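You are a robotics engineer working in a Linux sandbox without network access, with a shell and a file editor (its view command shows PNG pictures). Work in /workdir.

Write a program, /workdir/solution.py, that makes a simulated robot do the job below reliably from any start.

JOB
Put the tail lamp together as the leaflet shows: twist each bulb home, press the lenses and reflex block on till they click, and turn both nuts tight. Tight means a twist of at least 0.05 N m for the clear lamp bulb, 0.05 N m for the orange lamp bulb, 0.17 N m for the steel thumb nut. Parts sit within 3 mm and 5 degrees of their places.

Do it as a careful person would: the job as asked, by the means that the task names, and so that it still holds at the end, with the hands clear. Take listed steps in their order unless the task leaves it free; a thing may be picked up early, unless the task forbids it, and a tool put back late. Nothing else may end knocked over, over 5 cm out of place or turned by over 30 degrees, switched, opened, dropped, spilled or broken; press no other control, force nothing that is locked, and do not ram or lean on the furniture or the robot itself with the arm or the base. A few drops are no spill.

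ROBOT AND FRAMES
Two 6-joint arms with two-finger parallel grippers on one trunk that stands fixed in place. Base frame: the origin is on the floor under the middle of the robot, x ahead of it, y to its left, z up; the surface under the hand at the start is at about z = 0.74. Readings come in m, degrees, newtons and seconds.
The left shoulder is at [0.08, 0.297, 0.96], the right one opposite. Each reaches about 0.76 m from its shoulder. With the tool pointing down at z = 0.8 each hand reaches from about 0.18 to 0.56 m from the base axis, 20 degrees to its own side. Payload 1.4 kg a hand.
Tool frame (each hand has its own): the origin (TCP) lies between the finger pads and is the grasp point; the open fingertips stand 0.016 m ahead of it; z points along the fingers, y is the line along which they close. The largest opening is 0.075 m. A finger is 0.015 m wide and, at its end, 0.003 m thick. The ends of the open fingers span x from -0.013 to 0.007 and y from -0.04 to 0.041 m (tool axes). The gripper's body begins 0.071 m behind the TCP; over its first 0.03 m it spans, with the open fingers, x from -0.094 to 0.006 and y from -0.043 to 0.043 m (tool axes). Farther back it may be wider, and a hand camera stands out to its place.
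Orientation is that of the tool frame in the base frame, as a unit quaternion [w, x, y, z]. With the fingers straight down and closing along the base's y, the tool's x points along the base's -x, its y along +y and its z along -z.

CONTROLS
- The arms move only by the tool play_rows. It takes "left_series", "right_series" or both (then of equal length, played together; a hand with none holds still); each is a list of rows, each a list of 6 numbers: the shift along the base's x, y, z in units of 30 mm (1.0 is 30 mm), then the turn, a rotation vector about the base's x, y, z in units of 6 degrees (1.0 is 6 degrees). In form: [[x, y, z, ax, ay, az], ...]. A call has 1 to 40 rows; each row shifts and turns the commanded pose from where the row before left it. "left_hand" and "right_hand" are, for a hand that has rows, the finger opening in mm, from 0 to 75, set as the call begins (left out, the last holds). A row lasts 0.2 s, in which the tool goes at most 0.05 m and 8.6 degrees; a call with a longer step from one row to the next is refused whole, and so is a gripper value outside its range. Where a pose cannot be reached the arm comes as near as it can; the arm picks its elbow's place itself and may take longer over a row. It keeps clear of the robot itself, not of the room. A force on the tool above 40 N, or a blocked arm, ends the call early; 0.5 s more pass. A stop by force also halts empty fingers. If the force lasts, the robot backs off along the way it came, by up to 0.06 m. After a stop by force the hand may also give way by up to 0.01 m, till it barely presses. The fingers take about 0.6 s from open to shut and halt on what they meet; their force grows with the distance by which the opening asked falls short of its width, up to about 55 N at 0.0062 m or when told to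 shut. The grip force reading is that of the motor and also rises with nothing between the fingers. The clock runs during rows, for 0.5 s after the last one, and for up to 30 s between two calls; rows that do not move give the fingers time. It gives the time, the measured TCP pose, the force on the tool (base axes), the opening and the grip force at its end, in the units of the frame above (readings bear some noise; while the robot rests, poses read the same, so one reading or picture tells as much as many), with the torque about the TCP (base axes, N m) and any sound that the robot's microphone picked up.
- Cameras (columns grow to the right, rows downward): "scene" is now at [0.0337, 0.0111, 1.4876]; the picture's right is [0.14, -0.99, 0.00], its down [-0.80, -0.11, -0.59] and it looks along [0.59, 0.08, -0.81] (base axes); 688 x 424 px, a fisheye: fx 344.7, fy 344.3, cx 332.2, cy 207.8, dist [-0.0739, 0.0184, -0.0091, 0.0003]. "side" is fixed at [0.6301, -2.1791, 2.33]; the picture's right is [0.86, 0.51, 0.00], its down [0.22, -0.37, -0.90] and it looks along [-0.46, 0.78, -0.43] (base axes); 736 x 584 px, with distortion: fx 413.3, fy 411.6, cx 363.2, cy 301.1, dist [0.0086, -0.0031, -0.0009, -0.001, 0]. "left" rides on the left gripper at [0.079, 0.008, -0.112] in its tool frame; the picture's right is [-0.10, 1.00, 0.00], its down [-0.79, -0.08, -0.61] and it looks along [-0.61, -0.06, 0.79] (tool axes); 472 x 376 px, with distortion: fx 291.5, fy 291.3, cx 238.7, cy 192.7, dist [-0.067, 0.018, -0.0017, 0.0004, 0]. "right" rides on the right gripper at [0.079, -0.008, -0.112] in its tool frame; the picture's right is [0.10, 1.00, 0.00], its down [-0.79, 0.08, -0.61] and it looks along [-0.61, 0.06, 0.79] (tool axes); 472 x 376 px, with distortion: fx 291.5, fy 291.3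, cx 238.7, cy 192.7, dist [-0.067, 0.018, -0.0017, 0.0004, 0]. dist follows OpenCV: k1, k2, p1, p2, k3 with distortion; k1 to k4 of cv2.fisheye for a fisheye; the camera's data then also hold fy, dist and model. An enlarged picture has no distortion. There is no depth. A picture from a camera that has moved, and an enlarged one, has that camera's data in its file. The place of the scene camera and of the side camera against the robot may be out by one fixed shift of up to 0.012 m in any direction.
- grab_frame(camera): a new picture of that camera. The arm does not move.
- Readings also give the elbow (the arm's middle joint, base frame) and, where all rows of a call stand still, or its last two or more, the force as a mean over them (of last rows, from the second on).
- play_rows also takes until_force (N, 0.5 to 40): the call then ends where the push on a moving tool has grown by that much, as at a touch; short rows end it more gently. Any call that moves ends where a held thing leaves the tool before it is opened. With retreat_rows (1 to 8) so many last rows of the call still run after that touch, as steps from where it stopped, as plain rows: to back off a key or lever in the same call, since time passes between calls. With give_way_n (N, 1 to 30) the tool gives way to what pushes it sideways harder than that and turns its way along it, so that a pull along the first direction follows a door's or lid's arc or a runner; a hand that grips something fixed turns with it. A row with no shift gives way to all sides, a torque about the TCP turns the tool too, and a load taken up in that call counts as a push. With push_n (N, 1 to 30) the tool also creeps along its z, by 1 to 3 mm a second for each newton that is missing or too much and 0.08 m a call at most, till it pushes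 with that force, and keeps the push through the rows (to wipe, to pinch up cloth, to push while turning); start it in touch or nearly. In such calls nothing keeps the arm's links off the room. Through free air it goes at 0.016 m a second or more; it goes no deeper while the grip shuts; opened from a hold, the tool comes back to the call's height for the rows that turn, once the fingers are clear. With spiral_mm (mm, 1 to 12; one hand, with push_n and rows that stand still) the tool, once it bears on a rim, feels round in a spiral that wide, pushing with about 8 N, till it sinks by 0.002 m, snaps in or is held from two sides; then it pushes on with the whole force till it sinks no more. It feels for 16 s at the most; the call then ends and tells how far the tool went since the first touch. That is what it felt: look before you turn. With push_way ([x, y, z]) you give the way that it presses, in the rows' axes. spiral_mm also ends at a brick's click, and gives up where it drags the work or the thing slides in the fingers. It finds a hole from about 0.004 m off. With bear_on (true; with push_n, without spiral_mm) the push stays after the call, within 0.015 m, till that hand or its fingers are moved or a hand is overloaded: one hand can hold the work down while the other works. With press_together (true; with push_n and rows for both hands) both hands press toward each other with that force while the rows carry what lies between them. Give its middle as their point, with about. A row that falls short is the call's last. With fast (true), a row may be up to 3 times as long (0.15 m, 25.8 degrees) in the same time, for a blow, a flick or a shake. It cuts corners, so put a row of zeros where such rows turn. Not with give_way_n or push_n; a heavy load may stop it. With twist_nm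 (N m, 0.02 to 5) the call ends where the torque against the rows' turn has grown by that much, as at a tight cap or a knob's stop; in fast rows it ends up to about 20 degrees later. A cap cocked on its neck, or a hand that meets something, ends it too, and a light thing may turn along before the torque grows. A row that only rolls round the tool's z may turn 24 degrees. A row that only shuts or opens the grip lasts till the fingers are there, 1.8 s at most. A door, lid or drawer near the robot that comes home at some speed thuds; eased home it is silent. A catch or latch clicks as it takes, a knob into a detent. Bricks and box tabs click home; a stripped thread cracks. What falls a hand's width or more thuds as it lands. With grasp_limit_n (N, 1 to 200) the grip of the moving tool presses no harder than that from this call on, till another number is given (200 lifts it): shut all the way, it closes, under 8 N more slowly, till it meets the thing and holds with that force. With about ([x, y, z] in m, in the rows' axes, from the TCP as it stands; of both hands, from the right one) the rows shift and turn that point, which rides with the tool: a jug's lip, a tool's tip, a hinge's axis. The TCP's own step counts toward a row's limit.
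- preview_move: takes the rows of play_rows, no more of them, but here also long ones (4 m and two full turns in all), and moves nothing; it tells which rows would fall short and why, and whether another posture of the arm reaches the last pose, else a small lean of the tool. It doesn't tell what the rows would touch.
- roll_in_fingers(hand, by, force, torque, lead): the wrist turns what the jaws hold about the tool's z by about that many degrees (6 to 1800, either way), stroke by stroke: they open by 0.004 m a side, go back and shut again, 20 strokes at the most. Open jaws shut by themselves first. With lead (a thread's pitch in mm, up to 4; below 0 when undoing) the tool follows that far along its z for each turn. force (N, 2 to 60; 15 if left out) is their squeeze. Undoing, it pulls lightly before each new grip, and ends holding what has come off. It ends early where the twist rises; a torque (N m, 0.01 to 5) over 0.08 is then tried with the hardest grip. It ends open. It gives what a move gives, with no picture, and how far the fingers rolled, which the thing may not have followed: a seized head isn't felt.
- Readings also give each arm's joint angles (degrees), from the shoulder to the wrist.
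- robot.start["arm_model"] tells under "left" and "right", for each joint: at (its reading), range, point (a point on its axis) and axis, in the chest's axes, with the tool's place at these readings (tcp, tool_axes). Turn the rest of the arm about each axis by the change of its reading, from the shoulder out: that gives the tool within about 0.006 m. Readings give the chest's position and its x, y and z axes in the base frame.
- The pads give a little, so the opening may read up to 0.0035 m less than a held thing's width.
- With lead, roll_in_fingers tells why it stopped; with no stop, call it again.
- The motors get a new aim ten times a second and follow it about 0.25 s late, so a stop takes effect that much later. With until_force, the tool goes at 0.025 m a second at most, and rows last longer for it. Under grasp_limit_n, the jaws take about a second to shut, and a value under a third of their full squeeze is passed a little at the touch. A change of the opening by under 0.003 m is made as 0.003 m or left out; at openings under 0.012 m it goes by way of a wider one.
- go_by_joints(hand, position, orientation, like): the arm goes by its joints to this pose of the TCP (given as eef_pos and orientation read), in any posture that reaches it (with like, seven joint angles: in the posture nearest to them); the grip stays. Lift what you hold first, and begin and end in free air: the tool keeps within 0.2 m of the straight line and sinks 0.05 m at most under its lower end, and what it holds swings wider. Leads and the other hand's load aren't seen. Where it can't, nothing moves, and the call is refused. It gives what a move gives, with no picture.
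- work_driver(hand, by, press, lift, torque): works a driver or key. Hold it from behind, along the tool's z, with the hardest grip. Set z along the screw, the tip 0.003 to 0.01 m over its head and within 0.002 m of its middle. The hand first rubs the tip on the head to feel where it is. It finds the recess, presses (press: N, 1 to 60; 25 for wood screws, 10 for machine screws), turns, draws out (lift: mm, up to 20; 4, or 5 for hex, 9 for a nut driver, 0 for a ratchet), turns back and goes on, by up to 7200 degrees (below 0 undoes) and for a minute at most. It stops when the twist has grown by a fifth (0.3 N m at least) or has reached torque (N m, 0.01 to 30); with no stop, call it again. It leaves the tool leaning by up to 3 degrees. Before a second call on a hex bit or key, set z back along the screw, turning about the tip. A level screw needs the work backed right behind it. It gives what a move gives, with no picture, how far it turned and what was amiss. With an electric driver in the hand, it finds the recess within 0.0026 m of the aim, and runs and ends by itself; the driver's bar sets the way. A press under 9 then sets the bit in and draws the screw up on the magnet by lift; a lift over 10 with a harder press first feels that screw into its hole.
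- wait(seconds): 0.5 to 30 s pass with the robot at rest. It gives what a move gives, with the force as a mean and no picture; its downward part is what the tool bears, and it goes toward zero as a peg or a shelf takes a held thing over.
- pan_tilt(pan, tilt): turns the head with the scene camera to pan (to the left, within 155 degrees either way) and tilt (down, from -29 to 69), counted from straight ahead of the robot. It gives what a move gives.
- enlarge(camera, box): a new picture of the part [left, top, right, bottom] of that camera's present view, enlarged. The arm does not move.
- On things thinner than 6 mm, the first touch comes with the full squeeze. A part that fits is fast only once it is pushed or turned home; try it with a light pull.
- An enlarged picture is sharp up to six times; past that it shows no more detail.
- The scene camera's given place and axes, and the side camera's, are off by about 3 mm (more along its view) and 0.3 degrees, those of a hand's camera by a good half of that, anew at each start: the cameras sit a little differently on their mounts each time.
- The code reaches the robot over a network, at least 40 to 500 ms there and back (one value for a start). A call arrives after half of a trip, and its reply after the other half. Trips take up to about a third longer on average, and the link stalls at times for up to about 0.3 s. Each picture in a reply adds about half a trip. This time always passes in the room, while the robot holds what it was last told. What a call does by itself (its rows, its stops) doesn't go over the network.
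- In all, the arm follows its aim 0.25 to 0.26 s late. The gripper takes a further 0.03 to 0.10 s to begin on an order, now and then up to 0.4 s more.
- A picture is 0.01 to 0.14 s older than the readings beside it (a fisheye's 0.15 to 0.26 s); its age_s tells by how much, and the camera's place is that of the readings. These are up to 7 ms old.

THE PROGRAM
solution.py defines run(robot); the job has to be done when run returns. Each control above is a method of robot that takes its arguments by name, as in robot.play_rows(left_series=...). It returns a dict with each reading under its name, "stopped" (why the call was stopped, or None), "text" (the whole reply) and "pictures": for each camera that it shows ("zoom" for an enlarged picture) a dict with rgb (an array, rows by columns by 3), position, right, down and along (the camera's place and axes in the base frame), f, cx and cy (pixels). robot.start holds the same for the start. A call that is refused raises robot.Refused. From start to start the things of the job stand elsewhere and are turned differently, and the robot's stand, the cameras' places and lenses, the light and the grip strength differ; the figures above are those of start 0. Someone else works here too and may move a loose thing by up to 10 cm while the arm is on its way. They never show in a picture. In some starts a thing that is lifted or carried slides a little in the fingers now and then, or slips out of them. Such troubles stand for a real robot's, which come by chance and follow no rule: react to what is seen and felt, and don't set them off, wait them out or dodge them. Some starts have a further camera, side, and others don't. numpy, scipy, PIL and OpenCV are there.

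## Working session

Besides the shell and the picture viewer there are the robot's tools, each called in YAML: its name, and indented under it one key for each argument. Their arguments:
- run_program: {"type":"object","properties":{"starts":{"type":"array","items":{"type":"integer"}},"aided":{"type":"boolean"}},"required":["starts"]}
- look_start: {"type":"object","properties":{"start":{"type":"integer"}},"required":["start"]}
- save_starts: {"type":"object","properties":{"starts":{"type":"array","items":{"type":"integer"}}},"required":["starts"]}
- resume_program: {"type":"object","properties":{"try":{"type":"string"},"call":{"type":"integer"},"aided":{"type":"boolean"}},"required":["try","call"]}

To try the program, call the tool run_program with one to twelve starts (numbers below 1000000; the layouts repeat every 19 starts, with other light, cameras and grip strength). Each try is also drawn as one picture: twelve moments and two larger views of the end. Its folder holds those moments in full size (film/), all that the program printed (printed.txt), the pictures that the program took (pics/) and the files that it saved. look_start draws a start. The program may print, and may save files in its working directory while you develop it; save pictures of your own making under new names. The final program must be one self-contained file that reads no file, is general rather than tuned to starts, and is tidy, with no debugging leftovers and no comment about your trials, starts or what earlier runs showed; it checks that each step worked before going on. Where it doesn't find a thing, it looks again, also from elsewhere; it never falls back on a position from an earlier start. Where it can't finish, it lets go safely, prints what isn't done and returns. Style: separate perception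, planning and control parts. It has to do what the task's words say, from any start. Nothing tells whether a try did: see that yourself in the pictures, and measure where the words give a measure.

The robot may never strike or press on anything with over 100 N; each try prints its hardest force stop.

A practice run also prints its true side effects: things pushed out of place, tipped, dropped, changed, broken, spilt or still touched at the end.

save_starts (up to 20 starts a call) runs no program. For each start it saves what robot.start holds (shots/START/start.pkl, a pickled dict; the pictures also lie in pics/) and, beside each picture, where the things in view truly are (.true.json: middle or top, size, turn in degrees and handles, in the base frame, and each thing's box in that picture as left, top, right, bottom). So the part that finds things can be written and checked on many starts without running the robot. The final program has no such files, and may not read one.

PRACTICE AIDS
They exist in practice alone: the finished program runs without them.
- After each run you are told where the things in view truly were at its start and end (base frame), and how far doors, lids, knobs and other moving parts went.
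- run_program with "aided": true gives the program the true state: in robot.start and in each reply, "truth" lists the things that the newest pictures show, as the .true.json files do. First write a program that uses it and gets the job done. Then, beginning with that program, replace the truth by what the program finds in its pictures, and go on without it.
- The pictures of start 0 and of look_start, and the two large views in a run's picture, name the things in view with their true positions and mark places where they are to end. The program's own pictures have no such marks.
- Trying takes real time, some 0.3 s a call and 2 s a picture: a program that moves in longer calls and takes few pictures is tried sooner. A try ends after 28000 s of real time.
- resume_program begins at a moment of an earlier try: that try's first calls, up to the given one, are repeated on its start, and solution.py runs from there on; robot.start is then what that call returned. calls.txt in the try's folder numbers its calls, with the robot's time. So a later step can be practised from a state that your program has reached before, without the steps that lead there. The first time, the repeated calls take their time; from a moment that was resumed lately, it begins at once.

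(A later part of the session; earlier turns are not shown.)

```bash
cd /workdir; dev/sum.sh 032
```

```text
== 032_start76
 |31 Lref 15>15 m.s. |69 Lref 20>20 m.s. |107 Lref 25>25 m.s. |141 Lref 35>35 m. |169 Lbul 40>-40 m. twT |221 Lbul 40>-40 m.s. twT |273 Lbul 40>-40 m.s. twT |331 Lbul 45>-35 m.s. twT |383 Rlen 40>40 m. m.s.!p |436 Rlen 10>10t |456 Llen 40>40 m. m.s.p!p |511 Rlen 35>35 m. m.s.!p |572 Rlen 50>50t |595 Llen -20>-20 m. m.!p |648 Rblo 35>35 m.s.!p |690 Rrim 45>45 m.s..s. |746 Lnut -10>-10 m. tw~29T |1021 Lnut 45>45 m. tw~10T
END 1162 t=2118 undone 0 real 2469 cpu 80
== 032_start77
 |31 Lref 20>20 m.s. |63 Rref 20>20 m. |98 Lref 40>40 m.s. |138 Lref 40>40 m.s. |172 Rbul 0>0t |192 Lbul 40>-40 m. twT |242 Lbul 35>-45 m.s. twT |294 Lbul -35>45 m. twT |340 Rbul -10>-10t |360 Rbul 40>-40 m. twT |407 Rlen 30>30 m. m.!p |456 Rlen 40>40 m. m.s.!p |508 Rlen 30>30 m. m.!p |553 Rlen 40>40t |570 Llen -20>-20 m. m.s.!p |629 Rblo 35>35 m.s.!p |675 Rrim 35>35 m. |713 Lnut -10>-10 F:nut **715 the nut does not show where it should be** |725 Lnut -15>-15. **734 the nut does not sit in the fingers as it should**(735 stopped in row 1 (left hand): the held t) **735 the nut slipped out of the fingers** F:nut |748 Lnut 35>35 m.sss tw~27T |1018 Lnut 45>45 m. tw~10T
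END 1164 t=2185 undone 0 real 2485 cpu 96
== 032_start78
 |31 Rref 25>25 m.s. F:len |74 Lref 30>30 m.s. |112 Lref 40>40 m. |144 Lref 45>45 m.s. |181 Rbul 20>20t |202 Lbul -35>45 m.s. twT |258 Rbul 40>-40 m. twT |306 Lbul 40>-40 m. twT |361 Rbul 10>10t |381 Rbul 40>-40 m.s. twT |431 Rlen 15>15 m. m.s.!p |482 Rlen 25>25 m. m.s.!p |531 Rlen 15>15 m. m.s.!p |578 Rlen 40>40 m. m.s.!p |633 Rblo 30>30 m.s.!p |680 Rrim 30>30 m. |714 Lnut 35>35 m. tw~30T |1070 Lnut 45>45t |1093 Rnut 5>5 m. tw~10T
END 1231 t=1853 undone 0 real 2327 cpu 94
== 032_start81
 |31 Lref 20>20 m.s. |65 Lref 20>20 m. |101 Lref 25>25 m.s. |137 Lref 40>40 m. |167 Lbul 40>-40 m.s. twT |227 Rbul 40>-40 m.s. twT |277 Rbul 10>10t |297 Lbul 40>-40 m. twT |346 drag F:bul |365 Lbul 30>10t |383 Lbul 45>-35 m. twT |433 Rlen 40>40 m. m.s!p |489 Rlen 5>5t |505 Llen -20>-20 m. m.s.!p |554 Rlen 40>40 m. m.p!p |608 Rlen 35>35t |626 Llen -15>-15 m. m.s.!p |675 Rblo 30>30 m.s.!p |722 Rrim 40>40 m.s. |762 Lnut -10>-10 m. tw~30T |1115 Lnut 40>40 m.s. tw~15T
END 1302 t=2382 undone 0 real 2893 cpu 105
== 032_start82
 |31 Rref 20>20 m.s. |67 Rref 25>25 m.s. |108 Lref 25>25 m. |140 Lref 30>30 m. |166 Rbul 40>-40 m.s. twT |229 Lbul 40>-40 m. twT |280 Lbul -35>45 m. twT |335 Rbul -30>50 m.s. twT |390 Rlen 25>25 m. m.!p |441 Rlen 40>40 m. m.s.!p |497 Rlen 20>20 m. m.p!p |545 Rlen 35>35t |565 Llen 45>45 m. m.s.!p |619 Rblo 35>35 m.!p |659 Lrim 40>40t |678 Rrim 5>5t |694 Rrim 10>10 **703 the right hand has no free way** |711 Rrim 30>30 m.s. |753 Lnut -15>-15 m. tw~27T |1015 drag F:nut |1036 Lnut 40>40t |1054 Rnut 10>10 m. tw~10T
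END 1198 t=2346 undone 0 real 2534 cpu 87
== 032_start83
 |31 Lref 15>15 m.s. |71 Rref 20>20 m.s. |114 Lref 20>20 m.s. |150 Lref 25>25 m.s. |188 Rbul 0>0t |206 Lbul 35>-45 m. twT |259 Lbul 35>-45 m. twT |309 Rbul 30>-50 m.s. twT |364 Rbul 20>20t |382 Lbul 40>-40 m.s. twT |447 Rlen 30>30 m. m.!p |493 Rlen 40>40 m. m.s.!p |553 Rlen 20>20 m. m.p!p |601 Rlen 40>40t |619 Llen 25>25 m. m.!p |669 Rblo 35>35 m.s.p!p |716 Rrim 40>40 m. |750 Lnut 35>35 m. tw~30T |1052 Lnut 40>40 m. tw~10T
END 1206 t=1860 undone 0 real 2238 cpu 96
```

```bash
cd /workdir; dev/lg 032:77 705 790; echo; dev/lg 032:82 655 715
```

```text
706 locate r plate x1 sup 0.83/0.83 n197 [0.3 -0.1 -0.9] [0.1 0. 0.] slide [-0.1 -0. 0. -0.1] 
709 CHECK_SEATED right lamp rim
710 locate r rim x1 sup 0.88/0.93 n158 [0.6 0.3 -0.6] [0.1 -0.1 -0.1] slide [0.1 -0.5 0.8 -0.] T[1. 0.2 18.] tilt 0 est[0.5 0.2 18.2] 
713 take_stock calls 2 missing [] head [29.1 -3.4 1478.] real 1200 cpu 77
713 PICK left grey nut [465.5 229.9 748.] lean -10 > -10 left nut cost 5.5 q [-4.1 59.4 70.5 58.9 -6. -35.6]
715 FORGET grey nut [465.5 229.9 748.]
715 locate l nut x5 sup 0.81/0.10 n45 [0. 0. 0.] [0. 0. 0.] slide [0.4 16.5 0. -7.] FAIL
715 MISHAP the nut does not show where it should be
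725 take_stock calls 8 missing [] head [29.1 -3.4 1478.] real 1219 cpu 79
725 PICK left grey nut [539.2 223.3 748.] lean -15 > -15 left nut cost 5.8 q [1. 60.9 69.1 51.4 -15. -87.6]
727 locate l nut x1 sup 0.93/0.88 n66 [-0.8 1.2 0.2] [0.1 0. 0.] slide [0.2 0.2 0. 0.3] 
729 locate l nut x1 sup 0.92/0.87 n73 [-0.1 0.3 0.6] [0.1 0. 0.] slide [0. 0. 0. 0.] 
729 close_in -> [-0.4 -0.2 27.] [-0. 0.4 -0.3]
731 locate l nut x1 sup 0.91/0.88 n86 [0.2 -0. -0.1] [0.1 0.1 0.] slide [0. 0. 0. 0.] 
731 close_in -> [0.4 -0.1 0.9] [0. 0.6 -0.3]
734 inspect nut x4 sup 0.36 [0. 0. 0.] [0. 0. 0.] op 20.4 T[-236.1 -31.5 9.] tilt 1 est[-232.8 -27.8 29.6] FAIL
734 MISHAP the nut does not sit in the fingers as it should
735 !! stopped in row 1 (left hand): the held thing left the tool; the comman []
735 MISHAP the nut slipped out of the fingers
748 FORGET grey nut [539.4 223.5 748.]
748 take_stock calls 10 missing [] head [29.1 -3.4 1478.] real 1251 cpu 81
748 PICK left grey nut [479.8 137.9 748.] lean 35 > 35 left nut cost 5.9 q [-21.7 36.6 117.2 -8.2 0.7 -1.5]
750 locate l nut x1 sup 0.94/0.81 n75 [-0.3 0.2 -0.2] [0.1 0. 0.2] slide [0.1 0.2 0. -0.1] 
752 locate l nut x1 sup 0.95/0.80 n72 [-0.2 0. 0.3] [0.1 -0.1 -0.] slide [-0.1 -0.1 0. -0.1] 
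754 locate l nut x1 sup 0.94/0.72 n73 [-0.1 -1.3 0.2] [0. 0.1 -0.1] slide [0. 0.1 0. 0.] 
754 close_in -> [0.3 -0.3 25.2] [0.1 -0.1 0.2]
756 locate l nut x1 sup 0.93/0.78 n72 [0.3 0.4 0.1] [0. -0.1 -0.] slide [-0.2 0.1 0. -0.1] 
758 locate l nut x1 sup 0.93/0.82 n73 [0. -0.5 -0.4] [-0. -0. 0.] slide [-0.1 0.1 0. 0.1] 
758 close_in -> [0. -0.1 0.6] [0. -0.2 0.2]
761 inspect nut x1 sup 0.97 [-0.7 0.2 0.6] [-0.1 -0.1 0.1] op 19.5 T far 
761 INSERT left left nut
763 locate l plate x1 sup 0.94/0.90 n316 [0.4 -1.4 -0.5] [-0.3 0.3 -0.1] slide [-0.6 0.4 0. 0.5] 
764 inspect nut x1 sup 0.96 [-0.3 0. 0.4] [-0. -0.1 0.] op 19.5 T far 
766 locate l plate x1 sup 0.93/0.89 n315 [0.1 -0.1 -0.7] [0.1 0.1 0.1] slide [-0.1 0. 0. -0.1] 
766 close_in -> [-0.8 -0.1 53.] [0.1 0.4 -0.1]
766 _PASS_MOUTH left
768 locate l plate x1 sup 0.93/0.89 n300 [-0.1 -0.2 -0.3] [-0.1 0. -0.] slide [0.1 0.1 0. 0.] 
770 locate l plate x1 sup 0.93/0.90 n283 [-0.1 -0.4 0.7] [0.1 -0.1 -0.] slide [0. 0.1 0. 0.1] 
770 close_in -> [-0.1 -0.8 3.7] [-0.1 0.1 -0.1]
772 locate l plate x1 sup 0.93/0.89 n258 [0.3 0.7 0.4] [-0. -0.1 0.1] slide [-0.2 -0.4 0. -0.1] 
773 inspect nut x1 sup 0.94 [-0.2 -0. 0.3] [-0. -0.1 0.] op 19.5 T far 
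775 locate l plate x1 sup 0.94/0.90 n257 [0.1 0.8 0.5] [0. -0.1 0.] slide [-0. -0.1 0. -0.] 
777 locate l plate x1 sup 0.93/0.89 n256 [0.3 0.1 0.3] [0. -0. 0.1] slide [-0.1 -0. 0. -0.1] 
777 _STIR left
778 push [0.3 0.3 -2.1] [-0.6 3.1 0.6] [0.8, -0.7, 2.1]
779 push [-0.4 0.4 -2.3] [-1.1 0.1 0.1] [2.1, 0.7, 4.4]
780 push [-0.5 -0.5 -2.4] [-0.3 -1.2 1.4] [8.9, 1.3, 1.8]
781 push [0.6 -0.6 -2.6] [0.3 1.1 0.4] [-4.9, 1.0, 1.6]
782 push [0.8 0.8 -2.8] [-0.6 2.6 0.3] [1.6, -0.4, 4.8]
783 push [-1. 1. -3.1] [-5. 1.7 0.1] [2.4, -0.1, 4.8]
784 push [-0. -0. -2.] [-4. 0.1 0.8] [-7.3, 1.4, 0.4]
786 locate l plate x1 sup 0.93/0.89 n252 [-0.4 0.3 0.2] [-0.1 0. -0.] slide [0.2 -0.1 0. 0.1] 
786 _STIR left
787 push [0.3 0.3 -2.1] [-2.7 2. 0.3] [-2.9, 0.3, 2.4]
788 push [-0.4 0.4 -2.3] [-3. -0.8 0.1] [-2.0, 0.1, 2.0]
789 push [-0.5 -0.5 -2.4] [-2.9 -2. 1.2] [8.5, 0.8, 0.9]
790 push [0.6 -0.6 -2.6] [-2.2 -0.8 0.] [-7.6, 0.4, 2.9]

655 push [-0. -0. -0.] [3.5 0.4 6.2] [-2.0, -1.0, 0.6]
659 take_stock calls 2 missing [] head [23.2 -0.2 1481.9] real 1142 cpu 63
659 PICK left grey rim [638.4 1.6 745.8] lean 40 > 40 [400. -300.] cost 13.5 q [-14.8 67.1 59. 15.1 8.2 -10.6]
661 locate l rim x1 sup 0.97/0.99 n375 [-1.2 -1.8 0.3] [0. 0.2 -0.1] slide [0.3 -0.3 0. -0.] 
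663 locate l rim x1 sup 0.98/0.99 n359 [0. 0.7 0.5] [0.1 -0. 0.1] slide [-0. -0.1 0. -0.1] 
663 close_in -> [-0.9 1.2 28.] [-0. -0. -0.4]
665 locate l rim x1 sup 0.94/0.94 n311 [0.2 1.1 -0.2] [0. -0.1 0.1] slide [0. -0.1 0. -0.1] 
667 locate l rim x1 sup 0.92/0.93 n303 [0. 1.2 0.2] [0.1 0. 0.1] slide [0.1 -0.2 0. 0.] 
667 close_in -> [-0.3 1.1 -1.] [-0. -0.2 -0.2]
670 inspect rim x1 sup 0.95 [0.4 -0.3 -0.] [-0. 0.3 0.1] op 42.6 T[-55.4 105.6 17.] tilt 2 est[-57.1 106.9 17.5] 
670 PUT_DOWN left
678 take_stock calls 2 missing [] head [23.2 -0.2 1481.9] real 1174 cpu 65
678 PICK right grey rim [399.1 -303.9 745.8] lean 5 > 5 [560. -460.] cost 8.4 q [22.4 44.9 95.8 35.5 -1.4 22.5]
680 locate r rim x1 sup 0.99/0.99 n398 [0.6 0.3 -0.2] [-0. -0. 0.] slide [-0. 0.2 0. 0.] 
682 locate r rim x1 sup 0.99/0.98 n405 [-0.1 -0.6 0.1] [0.1 0.1 -0.1] slide [0.1 0. 0. 0.1] 
682 close_in -> [-0.5 -1.9 25.9] [-0.2 0.1 -0.2]
684 locate r rim x1 sup 0.98/0.98 n366 [0.1 -0.3 0.2] [0.1 -0.1 0.] slide [-0. 0. 0. -0.] 
684 close_in -> [-0.5 0.9 0.2] [-0.1 0.2 -0.2]
687 inspect rim x1 sup 0.98 [-0. -0.1 0.1] [-0.1 0.2 0.1] op 42.7 T[269.6 -97.9 26.] tilt 0 est[270.4 -96.5 27.1] 
687 PUT_DOWN right
694 take_stock calls 2 missing [] head [23.2 -0.2 1481.9] real 1202 cpu 66
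694 PICK right grey rim [561.1 -457.1 745.8] lean 10 > 10 lamp rim cost 5.1 q [-19.7 39.8 105.1 35.2 -10.1 84.7]
696 locate r rim x1 sup 0.99/0.99 n392 [-1.3 0.7 -0.8] [0.2 -0. 0.1] slide [0.3 -0.3 0. -0.2] 
698 locate r rim x1 sup 0.99/0.99 n378 [-0.1 1.3 0.1] [-0.1 -0.1 0.2] slide [-0.1 -0.3 0. -0.2] 
698 close_in -> [-1.7 0.5 27.7] [0.3 0.1 -0.4]
700 locate r rim x1 sup 0.99/0.99 n346 [0.1 0.1 -0.4] [0.1 -0.1 0.] slide [-0. -0. 0. -0.] 
700 close_in -> [-0.5 -0.5 0.] [0.3 0.1 -0.3]
703 inspect rim x1 sup 0.99 [0.1 0.2 -0.3] [-0.1 -0.1 0.] op 42.7 T[411.4 71.1 21.] tilt 2 est[408.7 73.4 22.] 
703 INSERT right lamp rim
703 MISHAP the right hand has no free way
704 PUT_DOWN right
711 take_stock calls 2 missing [] head [23.2 -0.2 1481.9] real 1230 cpu 68
711 PICK right grey rim [561.9 -341.7 745.8] lean 30 > 30 lamp rim cost 5.6 q [-12.8 34.4 118.3 6.9 -21.5 42.9]
713 locate r rim x1 sup 0.99/0.99 n388 [-0.2 -0.4 0.9] [0.2 0.3 0.] slide [0.1 0.1 0. -0.] 
715 locate r rim x1 sup 0.99/0.99 n360 [-0.4 -0.1 0.7] [0.1 0.1 -0.] slide [0.1 0. 0. 0.1] 
```

```bash
cd /workdir; cat src/g_plan.py
```

```text
# =============================================================================
# Planning: grasps, the way of a part to its seat, and the arm's paths
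# =============================================================================

WIDEST = 0.075
GAPS = ((15 * MM, 0.0), (8 * MM, 0.8))      # how much wider than a part the fingers open, and the cost of that
SNUG_GAPS = ((5 * MM, 1.6), (3.2 * MM, 3.2))  # enough for letting go
HOP_COST, BLIND_COST = 3.0, 5.0
PLATE_SHIFTS = ((20 * MM, 0), (37 * MM, 0), (110 * MM, 22), (220 * MM, 26))      # to put it nearer, and the cost


@dataclass(eq=False)
class Grasp:
    """A way to hold a part: the tool's poses in the part's frame, all alike by the part's symmetry."""
    tools: np.ndarray
    width: float
    cost: float = 0.0
    seats: bool = True      # whether the part can be seated while so held


def leaning(point, bearing, lean, pad=(0, 0, 0)):
    """The tool, leant from the vertical towards a bearing, with a spot of its pads at a point."""
    return pose(point, turn(EZ * bearing) @ turn(-EY * lean) @ DOWN) @ pose(np.negative(pad))


def fingertips_at(point, bearing, lean):
    """The tool with its lowest corner as high as a point and the end of its pads right above that."""
    lowest = max(9 * np.cos(lean) + x * np.sin(lean) for x in (-3, 7.5)) * MM
    return leaning(np.add(point, EZ * lowest), bearing, lean, PAD)


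@functools.cache
def grasps_of(kind):
    def around(tool, cants=(0,)):
        return np.vstack([spins(kind) @ turned(tool, np.cross(tool[:3, 1], EZ) * cant * DEG) for cant in cants])

    leans = np.arange(-20, 51, 5) * DEG
    if kind == "bulb":
        lying = inverse(resting(SHAPES[kind], turn(EY * BULB_TILT * DEG)))
        across = [Grasp(around(leaning(EZ * GLASS_MIDDLE * MM, 0, lean, PAD)), 25 * MM, seats=abs(lean) < 1)
                  for lean in np.r_[-130:-50:10, -50:51:5, 60:131:10] * DEG]
        return across + [Grasp(around(lying @ fingertips_at(EZ * (TABLE + 3 * MM), bearing * DEG, lean)),
                               48 * MM, 1.5, seats=False) for bearing in (-90, 90) for lean in leans[::2]]
    if kind == "reflector":
        return [Grasp(around(leaning(EZ * 18 * MM, 0, lean, PAD)), 49.5 * MM) for lean in leans]
    if kind == "nut":
        return [Grasp(around(fingertips_at(EZ * 3 * MM, 0, lean)), 21 * MM) for lean in leans]
    if kind == "lens":
        return [Grasp(around(fingertips_at(np.array([-back, 0, height]) * MM, 0, lean)), 57.6 * MM, cost, not back)
                for back, height, cost in ((0, 36, 0.0), (0, 45, 0.5), (0, 51.5, 4.0), (18, 44, 1.0), (24, 48, 3.0))
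                for lean in np.r_[-20:66:5, 68] * DEG]
    if kind == "block":
        return [Grasp(around(fingertips_at(EZ * 11 * MM, bearing * DEG, lean), (0, -4, 4)), width * MM)
                for bearing, width in ((0, 57.6), (90, 23.6)) for lean in leans]
    if kind == "plate":
        return [Grasp(around(fingertips_at(np.array([BAYS[2], 0, 21]) * MM, bearing * DEG, lean)), 20.2 * MM)
                for bearing in range(0, 360, 15) for lean in leans]
    return [Grasp(around(fingertips_at(np.array([x, -side * back, 2]) * MM, side * 90 * DEG, lean)),
                  width * MM, back / 25, seats=x > 150)
            for x, width in ((161.3, 42.9), (-162.3, 40.9)) for side in (-1, 1) for back in (0, 18) for lean in leans]


def reach_cost(arm, tools, least_room=1 * DEG):
    """How awkward each pose is for an arm that comes down to it from above; infinite out of reach."""
    raised = tools.copy()
    raised[..., 2, 3] += 0.07
    joints, room = arm.solve(tools)
    room = np.minimum(room, arm.solve(raised)[1])
    slant = np.arccos(np.clip(-tools[..., 2, 2], -1, 1))
    cost = (3 * np.exp(-np.maximum(room, 0) / (4 * DEG)) + (slant / (45 * DEG)) ** 2
            + 0.3 * (joints[..., 5] / (90 * DEG)) ** 2)
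    return np.where(room > least_room, cost, np.inf)


def lies_free(bench, terrain, thing, places, level=-1):
    """For each of some poses, whether a part so placed is on the table and keeps a level of margin to all else."""
    places, edges = np.reshape(places, (-1, 4, 4)), ConvexHull(bench.table).equations
    skin = np.vstack(skin_of(thing.shape, 14))
    points = (skin @ places[:, :3, :3].transpose(0, 2, 1) + places[:, None, :3, 3]) * [1, 1, 0] + EZ * (TABLE + MM / 2)
    free = (terrain.headroom(points, level) > 0).all(1)
    free[free] = (points[free][..., :2] @ edges[:, :2].T + edges[:, 2] < -0.03).all((1, 2))
    return free


def free_places(bench, thing):
    """Poses on bare table in which a part could be put down on its way."""
    terrain, tilt = Terrain(bench, [thing]), LIES[thing.kind][0][0]
    headings = {"bulb": range(0, 360, 15), "lens": range(0, 90, 15), "block": range(0, 180, 20),
                "rim": range(0, 360, 15), "plate": []}.get(thing.kind, [0])
    spots = list(itertools.product(np.arange(0.24, 0.68, 0.04), np.arange(-0.7, 0.7, 0.04), [0]))
    places = []
    for angle in headings:
        frames = np.tile(resting(thing.shape, turn(EZ * angle * DEG) @ turn(EY * tilt * DEG)), (len(spots), 1, 1))
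        frames[:, :3, 3] += spots
        places += list(frames[lies_free(bench, terrain, thing, frames)])
    return places


@dataclass
class Hop:
    """One pick and one placement: into a seat, or (with no seat) onto the table."""
    cost: float
    thing: Thing
    arm: "Arm"
    grasp: Grasp
    take: np.ndarray        # the tool in the part's frame as it is picked up
    opening: float
    seat: Seat
    place: np.ndarray
    leave: np.ndarray       # the tool in the frame of the place


class Router:
    """Finds the cheapest chain of hops that brings a part into one of some seats, or to one of some places.

    A stop is a place of the part, a hold is an arm with a grasp. Room for the hand is looked
    at only for the stops that a cheapest chain would use."""

    def __init__(self, bench, arms, thing, shunned, seats=(), places=(), ignored=()):
        self.thing, self.terrain = thing, Terrain(bench, [thing, *ignored])
        self.holds = [(arm, grasp) for arm in arms for grasp in grasps_of(thing.kind)]
        stops = [(seat, bench.place_of(seat)) for seat in seats]
        stops += [(None, place) for place in itertools.compress(places, lies_free(bench, self.terrain, thing, places, 3))]
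        self.goals = list(range(1, len(stops) + 1))
        stops += [(seat, bench.place_of(seat)) for seat in bench.free_holes() if thing.kind == "bulb"]
        stops += [(None, place) for place in free_places(bench, thing)]
        self.seats = [None] + [seat for seat, _ in stops]
        self.places = np.array([thing.frame] + [place for _, place in stops])
        self.costs = np.stack([self._reach(arm, grasp) for arm, grasp in self.holds], axis=1)
        self.costs[np.outer(list(map(bool, self.seats)), [not grasp.seats for _, grasp in self.holds])] = np.inf
        self.shunned, self.details = shunned, {}

    def _reach(self, arm, grasp):
        rows = np.einsum("pi,tij->ptj", self.places[:, 2, :3], grasp.tools[:, :3, :3])
        stops, ways = np.nonzero((np.abs(rows[..., 1]) < 0.2) & (rows[..., 2] < -0.45))
        costs = np.full(rows.shape[:2], np.inf)
        costs[stops, ways] = reach_cost(arm, self.places[stops] @ grasp.tools[ways])
        return costs.min(1) + grasp.cost

    def _examine(self, stop):
        """Replaces the hopeful costs at a stop by the true ones."""
        self.details[stop] = {}
        for index in np.flatnonzero(np.isfinite(self.costs[stop])):
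            arm, grasp = self.holds[index]
            tools = self.places[stop] @ grasp.tools
            reach = (reach_cost(arm, tools) + grasp.cost + 8 * np.abs(tools[:, 2, 1])
                     + self.terrain.blindness(tools) * (BLIND_COST if self.seats[stop] else 1.0))
            for tool in self.shunned:
                reach += 2 * (np.abs(tools - tool).max((1, 2)) < 0.25)
            ways = np.flatnonzero(np.isfinite(reach) & (np.abs(tools[:, 2, 1]) < 0.2))
            options = [(np.inf, 0, 0)]
            seated = stop in self.goals and bool(self.seats[stop])
            tools[:, 2, 3] += 2 * MM * seated
            for gap, price in SNUG_GAPS if seated else GAPS:
                opening = min(grasp.width + gap, WIDEST)
                costs = reach[ways] + price + self.terrain.crowding(tools[ways], opening, arm.mirror)
                options += zip(costs, ways, itertools.repeat(opening))
            self.costs[stop, index], *self.details[stop][index] = min(options)

    def _cheapest_chain(self):
        """Cost, stops and first hold of the cheapest chain by the costs known so far."""
        remaining = np.full(len(self.places), np.inf)
        remaining[self.goals] = 0
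        for _ in range(4):
            leaving = self.costs + remaining[:, None]
            taking = self.costs + leaving.min(0) + HOP_COST
            remaining = np.minimum(remaining, taking.min(1))
        stops = [0]
        while stops[-1] not in self.goals and np.isfinite(remaining[0]):
            stops.append(leaving[:, taking[stops[-1]].argmin()].argmin())
        return remaining[0], stops, taking[0].argmin()

    def first_hop(self, limit=np.inf):
        """The first hop of the cheapest chain, or None if none costs less than the limit."""
        while True:
            cost, self.chain, index = self._cheapest_chain()
            if cost >= limit:
                return None
            fresh = [stop for stop in self.chain if stop not in self.details]
            if not fresh:
                break
            for stop in fresh:
                self._examine(stop)
        stop, (arm, grasp) = self.chain[1], self.holds[index]
        (take, opening), (leave, _) = self.details[0][index], self.details[stop][index]
        return Hop(cost, self.thing, arm, grasp, grasp.tools[take], opening,
                   self.seats[stop], self.places[stop], grasp.tools[leave])


class Planner:
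    """Decides which thing to move next, and how."""

    def __init__(self, bench, arms):
        self.bench, self.arms = bench, arms
        self.shunned = []       # poses of the tool in which something went amiss

    def _route(self, thing, limit=np.inf, **goals):
        return Router(self.bench, self.arms, thing, self.shunned, **goals).first_hop(limit)

    def next_move(self, seats):
        """A hop or a drag that leads towards filling one of these seats, or None."""
        wanted = {thing: [seat for seat in seats if (seat.kind, seat.colour) == (thing.kind, thing.colour)]
                  for thing in self.bench.parts}
        parts, move = [thing for thing in wanted if wanted[thing]], None
        for thing in parts:
            move = self._route(thing, move.cost if move else np.inf, seats=wanted[thing]) or move
        for thing in parts:
            move = move or self._make_room(thing, seats=wanted[thing]) or plan_drag(self.bench, self.arms, thing)
        return move

    def _make_room(self, thing, **goals):
        """A hop that takes another loose part out of a thing's way."""
        others = [other for other in self.bench.parts if other is not thing and other.kind != "rim"]
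        hop = self._route(thing, ignored=others, **goals)
        if hop is None:
            return None
        hand = hand_skin(hop.opening, hop.arm.mirror)[0]
        needed = np.vstack([carry(thing.frame @ hop.take, hand), carry(hop.place @ hop.leave, hand),
                            carry(hop.place, np.vstack(skin_of(thing.shape, 14)))])

        def gap(other):
            return np.linalg.norm(needed - other.middle, axis=1).min() - other.shape.radius

        for other in sorted((other for other in others if gap(other) < 10 * MM), key=gap):
            places = [place for place in free_places(self.bench, other) if gap(other.at(place)) > 45 * MM]
            if clearing := self._route(other, places=places):
                return clearing
        return None

    def _late_holds(self):
        """For each seat of the later steps: the tool's poses on the plate that clear the earlier parts, with costs."""
        model, holds = Bench(), []
        model.things = [self.bench.plate]
        for seat in model.seats:
            if seat.kind not in ("reflector", "bulb"):
                terrain, place = Terrain(model), model.place_of(seat, seat.levels.release + 2 * MM)
                grasps = [grasp for grasp in grasps_of(seat.kind) if grasp.seats]
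                tools = np.vstack([inverse(model.plate.frame) @ place @ grasp.tools for grasp in grasps])
                costs = np.hstack([grasp.cost + terrain.crowding(place @ grasp.tools, grasp.width + 4 * MM, 1)
                                   for grasp in grasps])
                holds.append((tools[np.isfinite(costs)], costs[np.isfinite(costs)]))
            model.things.append(Thing(seat.kind, SHAPES[seat.kind], model.place_of(seat, seat.levels.home)))
        return holds

    def _awkwardness(self, plates):
        """For each pose of the plate, how hard the arms find it to reach the seats of the later steps."""
        return sum(np.min([reach_cost(arm, plates[:, None] @ tools) + costs for arm in self.arms], (0, 2), initial=40)
                   for tools, costs in self._late_holds)

    def _plate_places(self):
        """The best poses for the plate close to where it was found."""
        bench, plate = self.bench, self.bench.plate
        steps = list(itertools.product(PLATE_SHIFTS, range(0, 360, 15), (0, -4, 4, -10, 10, -16, 16)))
        places = np.array([plate.frame] + [shifted(turned(plate.frame, EZ * angle * DEG), turn(EZ * way * DEG) @ EX * length)
                                           for (length, _), way, angle in steps])
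        small = [thing for thing in bench.things if thing.kind not in ("rack", "rim")]
        free = np.r_[True, lies_free(bench, Terrain(bench, small), plate, places[1:], 3)]
        costs = self._awkwardness(places[free]) + np.array([0] + [step[0][1] for step in steps])[free]
        return places[free][costs < costs.min() + 1]

    def prepare(self):
        """A hop that leads towards having the bare plate a little nearer, if its seats are out of easy reach."""
        plate = self.bench.plate
        if self.bench.fitted:
            return None
        now, *better = self._awkwardness(np.array([plate.frame, *self._plate_places]))
        if now < min(better) + 8:
            return None
        return self._route(plate, places=self._plate_places) or self._make_room(plate, places=self._plate_places)


@dataclass
class Drag:
    """A pull with one tip of the open fingers, hooked over a part that is too far away to be gripped."""
    cost: float
    thing: Thing
    arm: "Arm"
    take: np.ndarray        # the tool in the part's frame
    spot: np.ndarray
    pull: np.ndarray


def plan_drag(bench, arms, thing):
    """The best way to draw a part nearer. The hand is canted for it, as it reaches farthest so."""
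    terrain, drags = Terrain(bench, [thing]), []
    postures = np.array(list(itertools.product((0, -8, 8), range(54, 73, 2), (-90, -70, -50, -40, 40, 50, 70, 90))))
    spots = FINGERTIP - np.outer(np.sign(postures[:, 2]), EY) * (WIDEST / 2 + 2.5 * MM)
    for arm, body in itertools.product(arms, thing.shape.solids[-2 if thing.kind == "rim" else -1:]):
        middle = np.r_[carry(thing.frame, body.middle)[:2], thing.corners[:, 2].max()]
        way = (middle - arm.kinematics.root) * [1, 1, 0]
        if np.linalg.norm(way) < 0.6 or middle[1] * arm.mirror < -0.1:
            continue
        point = middle + unit(way) * (body.extent(unit(way) @ thing.frame[:3, :3]) + 3 * MM)
        tools = np.array([leaning(point, np.arctan2(way[1], way[0]) + aside, lean)
                          @ pose(rotation=turn(EZ * roll)) @ pose(-spot)
                          for (aside, lean, roll), spot in zip(postures * DEG, spots)])
        slope = -tools[:, 2, 2] - FINGER_TAPER * np.abs(tools[:, 2, 1])
        for angle in (0, -25, 25):
            costs = reach_cost(arm, tools) - 60 * slope
            crowding = terrain.crowding(tools, WIDEST, arm.mirror)
            for length in np.arange(15, 61, 15) * MM:
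                pull = -turn(EZ * angle * DEG) @ unit(way) * length
                if not lies_free(bench, terrain, thing, shifted(thing.frame, pull), 1)[0]:
                    break
                crowding = np.maximum(crowding, terrain.crowding(pose(pull) @ tools, WIDEST, arm.mirror))
                best = (costs + crowding).argmin()
                drags.append(Drag(costs[best] + crowding[best] + 150 * pull @ unit(way), thing, arm,
                                  inverse(thing.frame) @ tools[best], spots[best], pull))
    return min((drag for drag in drags if np.isfinite(drag.cost)), key=lambda drag: drag.cost, default=None)


def plan_leave(bench, arm, places):
    """How best to leave the held part at one of some places: the part's pose there and the opening, or None."""
    terrain, options = Terrain(bench, [arm.held]), []
    frames = (np.reshape(places, (-1, 1, 4, 4)) @ spins(arm.held.kind)).reshape(-1, 4, 4)
    tools = frames @ inverse(arm.grip)
    reach = (reach_cost(arm, tools, 0.0) + 8 * np.abs(tools[:, 2, 1]) + BLIND_COST * terrain.blindness(tools)
             + 5 * np.linalg.norm(tools[:, :3, 3] - arm.tool[:3, 3], axis=1))
    best = np.argsort(reach)[:min(np.isfinite(reach).sum(), 150)]
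    if not len(best):
        return None
    tools[:, 2, 3] += 2 * MM
    for gap, price in GAPS + SNUG_GAPS:
        opening = min(arm.opening + gap, WIDEST)
        costs = reach[best] + price + np.minimum(terrain.crowding(tools[best], opening, arm.mirror), 20 + gap / MM)
        options.append((costs.min(), frames[best[costs.argmin()]], opening))
    return min(options, key=lambda option: option[0])[1:]


def plan_path(bench, arm, goal, opening):
    """Poses that lead the hand up, over everything and down to a goal, no higher than need be."""
    terrain, start = Terrain(bench, [arm.held]), arm.tool
    skin = hand_skin(opening, arm.mirror)[0]
    if arm.held:
        skin = np.vstack([skin, carry(arm.grip, np.vstack(skin_of(arm.held.shape, 14)))])
    for height in min(start[2, 3], goal[2, 3]) + np.arange(0, 0.2, 0.012):
        first, last = (arm.nearest_joints(shifted(end, EZ * max(height - end[2, 3], 0))) for end in (start, goal))
        rows = int(np.linalg.norm((last - first) / (np.array([4, 4, 6, 8, 8, 8]) * DEG))) + 1
        tools = np.array([arm.forward(joints) for joints in np.linspace(first, last, 4 * rows + 1)])
        points = skin @ tools[:, :3, :3].transpose(0, 2, 1) + tools[:, None, :3, 3]
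        if terrain.headroom(points, -1).min() > 6 * MM and points[..., 2].min() > TABLE + 20 * MM:
            return [*straight(start, tools[0], 15 * MM), *tools[::4], *straight(tools[-1], goal, 12 * MM)]
    return None


@dataclass
class Stroke:
    """A clockwise turn of the hand about an upright axis, from one bearing to a lower one."""
    cost: float
    arm: "Arm"
    opening: float
    lean: float
    start: float
    end: float


def twisting_tool(thing, bearing, lean):
    if thing.kind == "bulb":
        return leaning(thing.position + EZ * GLASS_MIDDLE * MM, bearing, lean, PAD)
    return fingertips_at(thing.position + EZ * 3 * MM, bearing, lean)


def plan_stroke(bench, arms, thing, opening, wanted):
    """The best stroke for twisting a seated part; it need not be longer than wanted."""
    terrain, step = Terrain(bench, [thing]), 4 * DEG
    bearings, strokes = np.arange(-np.pi, np.pi, step), []
    for arm, lean in itertools.product(arms, np.arange(0, 46, 5) * DEG):
        tools = np.array([twisting_tool(thing, bearing, lean) for bearing in bearings])
        reach = reach_cost(arm, tools)
        tools[:, 2, 3] += 3 * MM
        costs = reach + terrain.crowding(tools, opening, arm.mirror)
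        for count in range(6, int(wanted / step) + 2):
            worst = ndimage.maximum_filter1d(costs, count, mode="constant", cval=np.inf, origin=-(count // 2))
            first = worst.argmin()
            cost = worst[first] + 3 * wanted / ((count - 1) * step) + abs(lean - 14 * DEG)
            strokes.append(Stroke(cost, arm, opening, lean, bearings[first] + (count - 1) * step, bearings[first]))
    return min((stroke for stroke in strokes if np.isfinite(stroke.cost)), key=lambda s: s.cost, default=None)


def plan_press(bench, arms, thing, point):
    """The arm and pose for pressing down on a point of a part with shut fingers."""
    terrain, options = Terrain(bench, [thing]), []
    tools = np.array([leaning(point, bearing * DEG, lean * DEG, FINGERTIP)
                      for bearing in range(-120, 121, 10) for lean in range(5, 46, 5)])
    for arm in arms:
        lever = np.linalg.norm((tools[:, :3, :3] @ [0.044, 0, 0.25])[:, :2], axis=1)
        costs = reach_cost(arm, tools) + terrain.crowding(tools, 0.0, arm.mirror) + 20 * lever
        options.append((costs.min(), arm, tools[costs.argmin()]))
    cost, arm, tool = min(options, key=lambda option: option[0])
    return (arm, tool) if np.isfinite(cost) else None
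```

```bash
cd /workdir; dev/lg 032:77 790 830; cat src/c_parts.py
```

```text
790 push [0.6 -0.6 -2.6] [-2.2 -0.8 0.] [-7.6, 0.4, 2.9]
791 push [0.8 0.8 -2.8] [-2. 2.5 0.1] [0.4, -1.4, 4.1]
792 push [-1. 1. -3.1] [-3.4 0.8 1.4] [9.1, 0.1, 1.5]
793 push [-0. -0. -5.] [-3.9 -0.2 -0.4] [-1.3, 0.4, 5.1]
794 push [-0. -0. -2.] [-3.3 0.1 0.8] [-7.5, 0.9, 1.0]
796 locate l plate x1 sup 0.93/0.89 n257 [0.1 -0.2 0.1] [0. 0. 0.] slide [-0.1 0.1 0. -0.1] 
796 _STIR left
797 push [0.3 0.3 -2.1] [-2.8 1.3 0.1] [-8.7, 0.7, 3.2]
798 push [-0.4 0.4 -2.3] [-3.3 -1.1 0.3] [-0.8, 0.2, 3.0]
799 push [-0.5 -0.5 -2.4] [-2.2 -3.1 1.1] [1.7, 1.3, 2.3]
800 push [0.6 -0.6 -2.6] [-1. 0.1 0.6] [-5.5, 0.1, 2.2]
801 push [0.8 0.8 -2.8] [0.9 3.5 -4.1] [-1.6, -1.6, 1.4]
802 push [-0. -0. -2.] [0.4 0.3 -4.1] [-3.3, 0.9, -0.3]
804 locate l plate x1 sup 0.94/0.91 n246 [0. 0.7 0.3] [-0. -0.1 0.1] slide [-0. -0.1 0. -0.1] 
807 CHECK_SEATED left left nut
808 locate l nut x1 sup 0.92/0.79 n72 [-0.4 -0.9 -2.1] [0. 0.2 -0.1] slide [0.2 -0.1 -1.7 -0.] T far 
808 TWIST left left nut lean 35 -20..-100
810 locate l plate x1 sup 0.79/0.79 n431 [-0.5 0.9 0.5] [-0.1 0.1 -0.] slide [0.1 -0.4 0. -0.1] 
812 locate l plate x1 sup 0.80/0.80 n440 [1.1 -0.6 -0.2] [0.1 -0.3 -0.2] slide [0.5 0.5 0. -0.] 
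812 close_in -> [-0.3 -1.1 21.3] [-0.2 -0.2 -0.4]
814 locate l plate x1 sup 0.82/0.81 n412 [-0.4 -1.1 -0.1] [0.1 -0.2 0.] slide [-0.1 0.2 0. 0.1] 
814 close_in -> [-0.3 -1. 0.8] [-0.1 -0.3 -0.4]
817 stroke (False, 80) lag 0.3 op 19.4 [-0.05, 0.07, -0.03]
820 locate l plate x1 sup 0.81/0.79 n412 [-0.2 -0.4 -0.2] [0.2 -0.2 0.] slide [-0.1 0.2 0. 0.1] 
820 close_in -> [-1.3 -0.5 2.4] [0.3 -0.1 -0.2]
823 stroke (False, 80) lag -0.3 op 19.5 [-0.06, 0.06, 0.1]
826 locate l plate x1 sup 0.80/0.80 n407 [-0.2 -0. -0.1] [0. -0.1 -0.] slide [0.1 -0. 0. 0.] 
826 close_in -> [-1.6 0.2 2.2] [0.2 -0. -0.3]
829 stroke (False, 80) lag 0.4 op 20.4 [0.01, 0.08, 0.0]
# The lamp, in millimetres. The plate's x runs from the STOP bay to the reflex block.
BAYS = (-112.0, -48.0, 16.0, 80.0)      # STOP, TURN, BACK, TAIL
BLOCK_BAY = 127.0
STUDS = (-168.3, 168.3)
PLATE_TOP, BOSS_TOP, SOCKET_TOP, STUD_TOP = 11.6, 16.8, 32.1, 37.0
REFLECTOR_FOOT, BULB_FOOT = 17.6, 20.0
RIM_TOP = 11.5
GLASS_MIDDLE = 34.3
BULB_TILT = 80      # degrees from upright, as a bulb lies on the table
RACK_HOLES, RACK_FLOOR, RACK_TOP = (-66.0, -22.0, 22.0, 66.0), 4.0, 13.3

# Spots of the fingers in tool axes: where they hold a part, and where they press on one.
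PAD = np.array([-1.0, 0, 7.0]) * MM
FINGERTIP = np.array([4.0, 0, 16.0]) * MM
FINGER_TAPER = 0.27


def plate_shape():
    shape = Shape()
    shape.block(0, 183.0, 38.75, 4.0, PLATE_TOP, fillet=1.0, foot=0.2)
    shape.rectangle(0, 183.7, 39.5, 0, upward=-1.0, weight=0.4)
    shape.solids = [Solid(box_corners((-183, 183), (-38.75, 38.75), (0, PLATE_TOP)))]
    for x in BAYS:
        shape.block(x, 26.1, 26.1, PLATE_TOP, BOSS_TOP, fillet=1.0, foot=1.0)
        shape.lathe(x, [(10.1, BOSS_TOP), (10.1, SOCKET_TOP)], weight=0.4)
        shape.ring(x, 10.1, SOCKET_TOP, fillet=0.3, weight=0.6)
        shape.ring(x, 7.7, SOCKET_TOP, outward=-1.0, fillet=0.3, weight=1.5)
    shape.block(BLOCK_BAY, 9.15, 26.1, PLATE_TOP, BOSS_TOP, fillet=1.0, foot=1.0)
    for x in STUDS:
        shape.lathe(x, [(2.4, PLATE_TOP), (2.4, STUD_TOP)], weight=0.5)
    return shape


def rim_shape():
    shape = Shape()
    shape.rectangle(0, 182.8, 38.75, RIM_TOP, fillet=0.7, trim=6)
    shape.rectangle(0, 182.8, 38.75, 0, upward=-1.0, weight=0.4, trim=6)
    windows = [(x, 29.9) for x in BAYS] + [(BLOCK_BAY, 12.9)]
    for x, half in windows:
        shape.rectangle(x, half, 29.9, RIM_TOP, outward=-1.0, fillet=0.7)
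        shape.rectangle(x, half, 29.9, 0, outward=-1.0, upward=-1.0, weight=0.4)
    for x in STUDS:
        shape.ring(x, 3.4, RIM_TOP, outward=-1.0)
    ends = [-183] + [x + side * half for x, half in windows for side in (-1, 1)] + [183]
    shape.solids += [Solid(box_corners(x, (-39, 39), (0, RIM_TOP))) for x in zip(ends[::2], ends[1::2])]
    shape.solids += [Solid(box_corners((-183, 183), (30 * side, 39 * side), (0, RIM_TOP))) for side in (-1, 1)]
    return shape


def reflector_shape():
    shape = Shape()
    shape.ring(0, 24.75, 22.6)
    shape.ring(0, 23.45, 22.6, outward=0, weight=0.5)
    shape.ring(0, 10.7, 6.1, outward=0, weight=1.5)
    shape.ring(0, 24.75, 13.6, upward=-1.0)
    shape.ring(0, 13.85, 4.8, upward=-1.0, weight=0.5)
    shape.ring(0, 13.85, -0.35, upward=-1.0)
    shape.lathe(0, [(13.85, 0), (13.85, 4.8)])
    shape.solids.append(Solid(round_corners([(13.85, 4.8), (24.9, 13.6), (24.9, 22.6)], count=16), open_top=True))
    return shape


def bulb_shape():
    shape = Shape()
    shape.lathe(0, [(7.35, 0), (7.35, 17.8)])
    shape.ring(0, 7.35, 0, upward=-1.0, fillet=0.8)
    shape.ring(0, 7.35, 17.8)
    neck = [(7.35, 17.8), (11.45, 28.8)]
    shape.lathe(0, neck)
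    shape.dome(GLASS_MIDDLE, 12.5, 13.6, 28.8)
    dome = [(12.5 * np.cos(a), GLASS_MIDDLE + 13.6 * np.sin(a)) for a in np.linspace(0, 1.5, 5)]
    shape.solids[-1] = Solid(round_corners(neck + dome), glass=True)
    return shape


def nut_shape():
    """A knurled head on a narrower collar."""
    shape = Shape()
    shape.ring(0, 10.4, 16.0)
    shape.ring(0, 3.95, 16.0, outward=0, weight=2.0)
    shape.ring(0, 10.4, 5.0, upward=-1.0, weight=0.6)
    shape.ring(0, 7.35, 0, upward=-1.0, weight=0.6)
    shape.ring(0, 3.95, 0, outward=0, upward=-1.0, weight=2.0)
    shape.lathe(0, [(7.35, 0), (7.35, 5.0)], weight=0.3)
    shape.lathe(0, [(10.4, 5.0), (10.4, 16.0)], weight=0.3)
    return shape


def box_shape(half_x, half_y, top):
    shape = Shape()
    shape.block(0, half_x, half_y, 0, top, fillet=1.0)
    return shape


def rack_shape():
    shape = Shape()
    shape.block(0, 85.0, 14.7, 0, RACK_TOP)
    for x in RACK_HOLES:
        shape.ring(x, 8.15, RACK_TOP, outward=-1.0, weight=1.5)
    shape.solids += [Solid(box_corners((85 * side, 95 * side), (-15, 15), (0, 4))) for side in (-1, 1)]
    return shape


def bare_shape(*bodies):
    shape = Shape()
    shape.solids += [Solid(corners) for corners in bodies]
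    return shape


def finger_shape(side):
    """A finger in tool axes, with its pad at y = 0."""
    cuts = [(16, -4, 3), (6, -14, 5.5), (-9, -30, 9.5), (-37, -60, 18.5), (-57, -96, 25), (-71, -96, 25)]
    return bare_shape(*([corner for z, x, y in pair for corner in box_corners((x, 6.5), (0, side * y), (z,))]
                        for pair in zip(cuts, cuts[1:])))


def open_fingers_shape():
    """The outline of the wide open fingers, as their own camera sees it."""
    shape = bare_shape(box_corners((-45, -44), (-60, 60), (-37, -36)))
    cuts = [(14, -5.6, 3.1), (8, -11.1, 4.2), (0, -17.7, 5.6), (-10, -23.7, 7.3), (-22, -31.5, 12.1), (-37, -42.1, 18.5)]
    for side, pair in itertools.product((-1, 1), zip(cuts, cuts[1:])):
        shape.line(*[(x, side * 37.5, z) for z, x, _ in pair], -side * EY, EZ, trim=0.5)
        shape.line(*[(6.5, side * (37.5 + y), z) for z, _, y in pair], EX, EZ, trim=0.5)
    return shape


def palm_shape():
    return bare_shape(box_corners((-98, 7), (-46, 46), (-95, -60)), round_corners([(31, -95), (36, -200)], -44))


def boom_shape(mirror):
    """The hand's camera on its boom."""
    camera = carry(pose((87, 8 * mirror, -122), turn(-EY * 37.5 * DEG)), box_corners(*[(-12, 12)] * 3))
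    return bare_shape(box_corners((-20, 80), (8 * mirror - 7, 8 * mirror + 7), (-128, -116)), camera)


SHAPES = {"plate": plate_shape(), "rim": rim_shape(), "rack": rack_shape(), "reflector": reflector_shape(),
          "bulb": bulb_shape(), "nut": nut_shape(), "lens": box_shape(28.8, 28.8, 57.7),
          "block": box_shape(11.8, 28.8, 26.0)}
SYMMETRY = {"plate": 1, "rim": 1, "block": 2, "lens": 4, "reflector": 36, "bulb": 36, "nut": 36}
FINGERS = {side: finger_shape(side) for side in (-1, 1)}
OPEN_FINGERS = open_fingers_shape()
PALM = palm_shape()
CHEST = Thing("chest", bare_shape(box_corners((-200, 150), (-360, 360), (0, 205))), pose(EZ * TABLE))
BOOMS = {mirror: boom_shape(mirror) for mirror in (-1, 1)}


def resting(shape, rotation, place=(0, 0)):
    """The pose of a shape so turned that lies on the table with its middle over a place."""
    middle, lowest = rotation @ shape.middle, (shape.corners @ rotation[2]).min()
    return pose((place[0] - middle[0], place[1] - middle[1], TABLE - lowest), rotation)


def spins(kind):
    """The turns about its own axis that leave a part as it was."""
    return np.array([pose(rotation=turn(EZ * 2 * np.pi * step / SYMMETRY[kind])) for step in range(SYMMETRY[kind])])
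```

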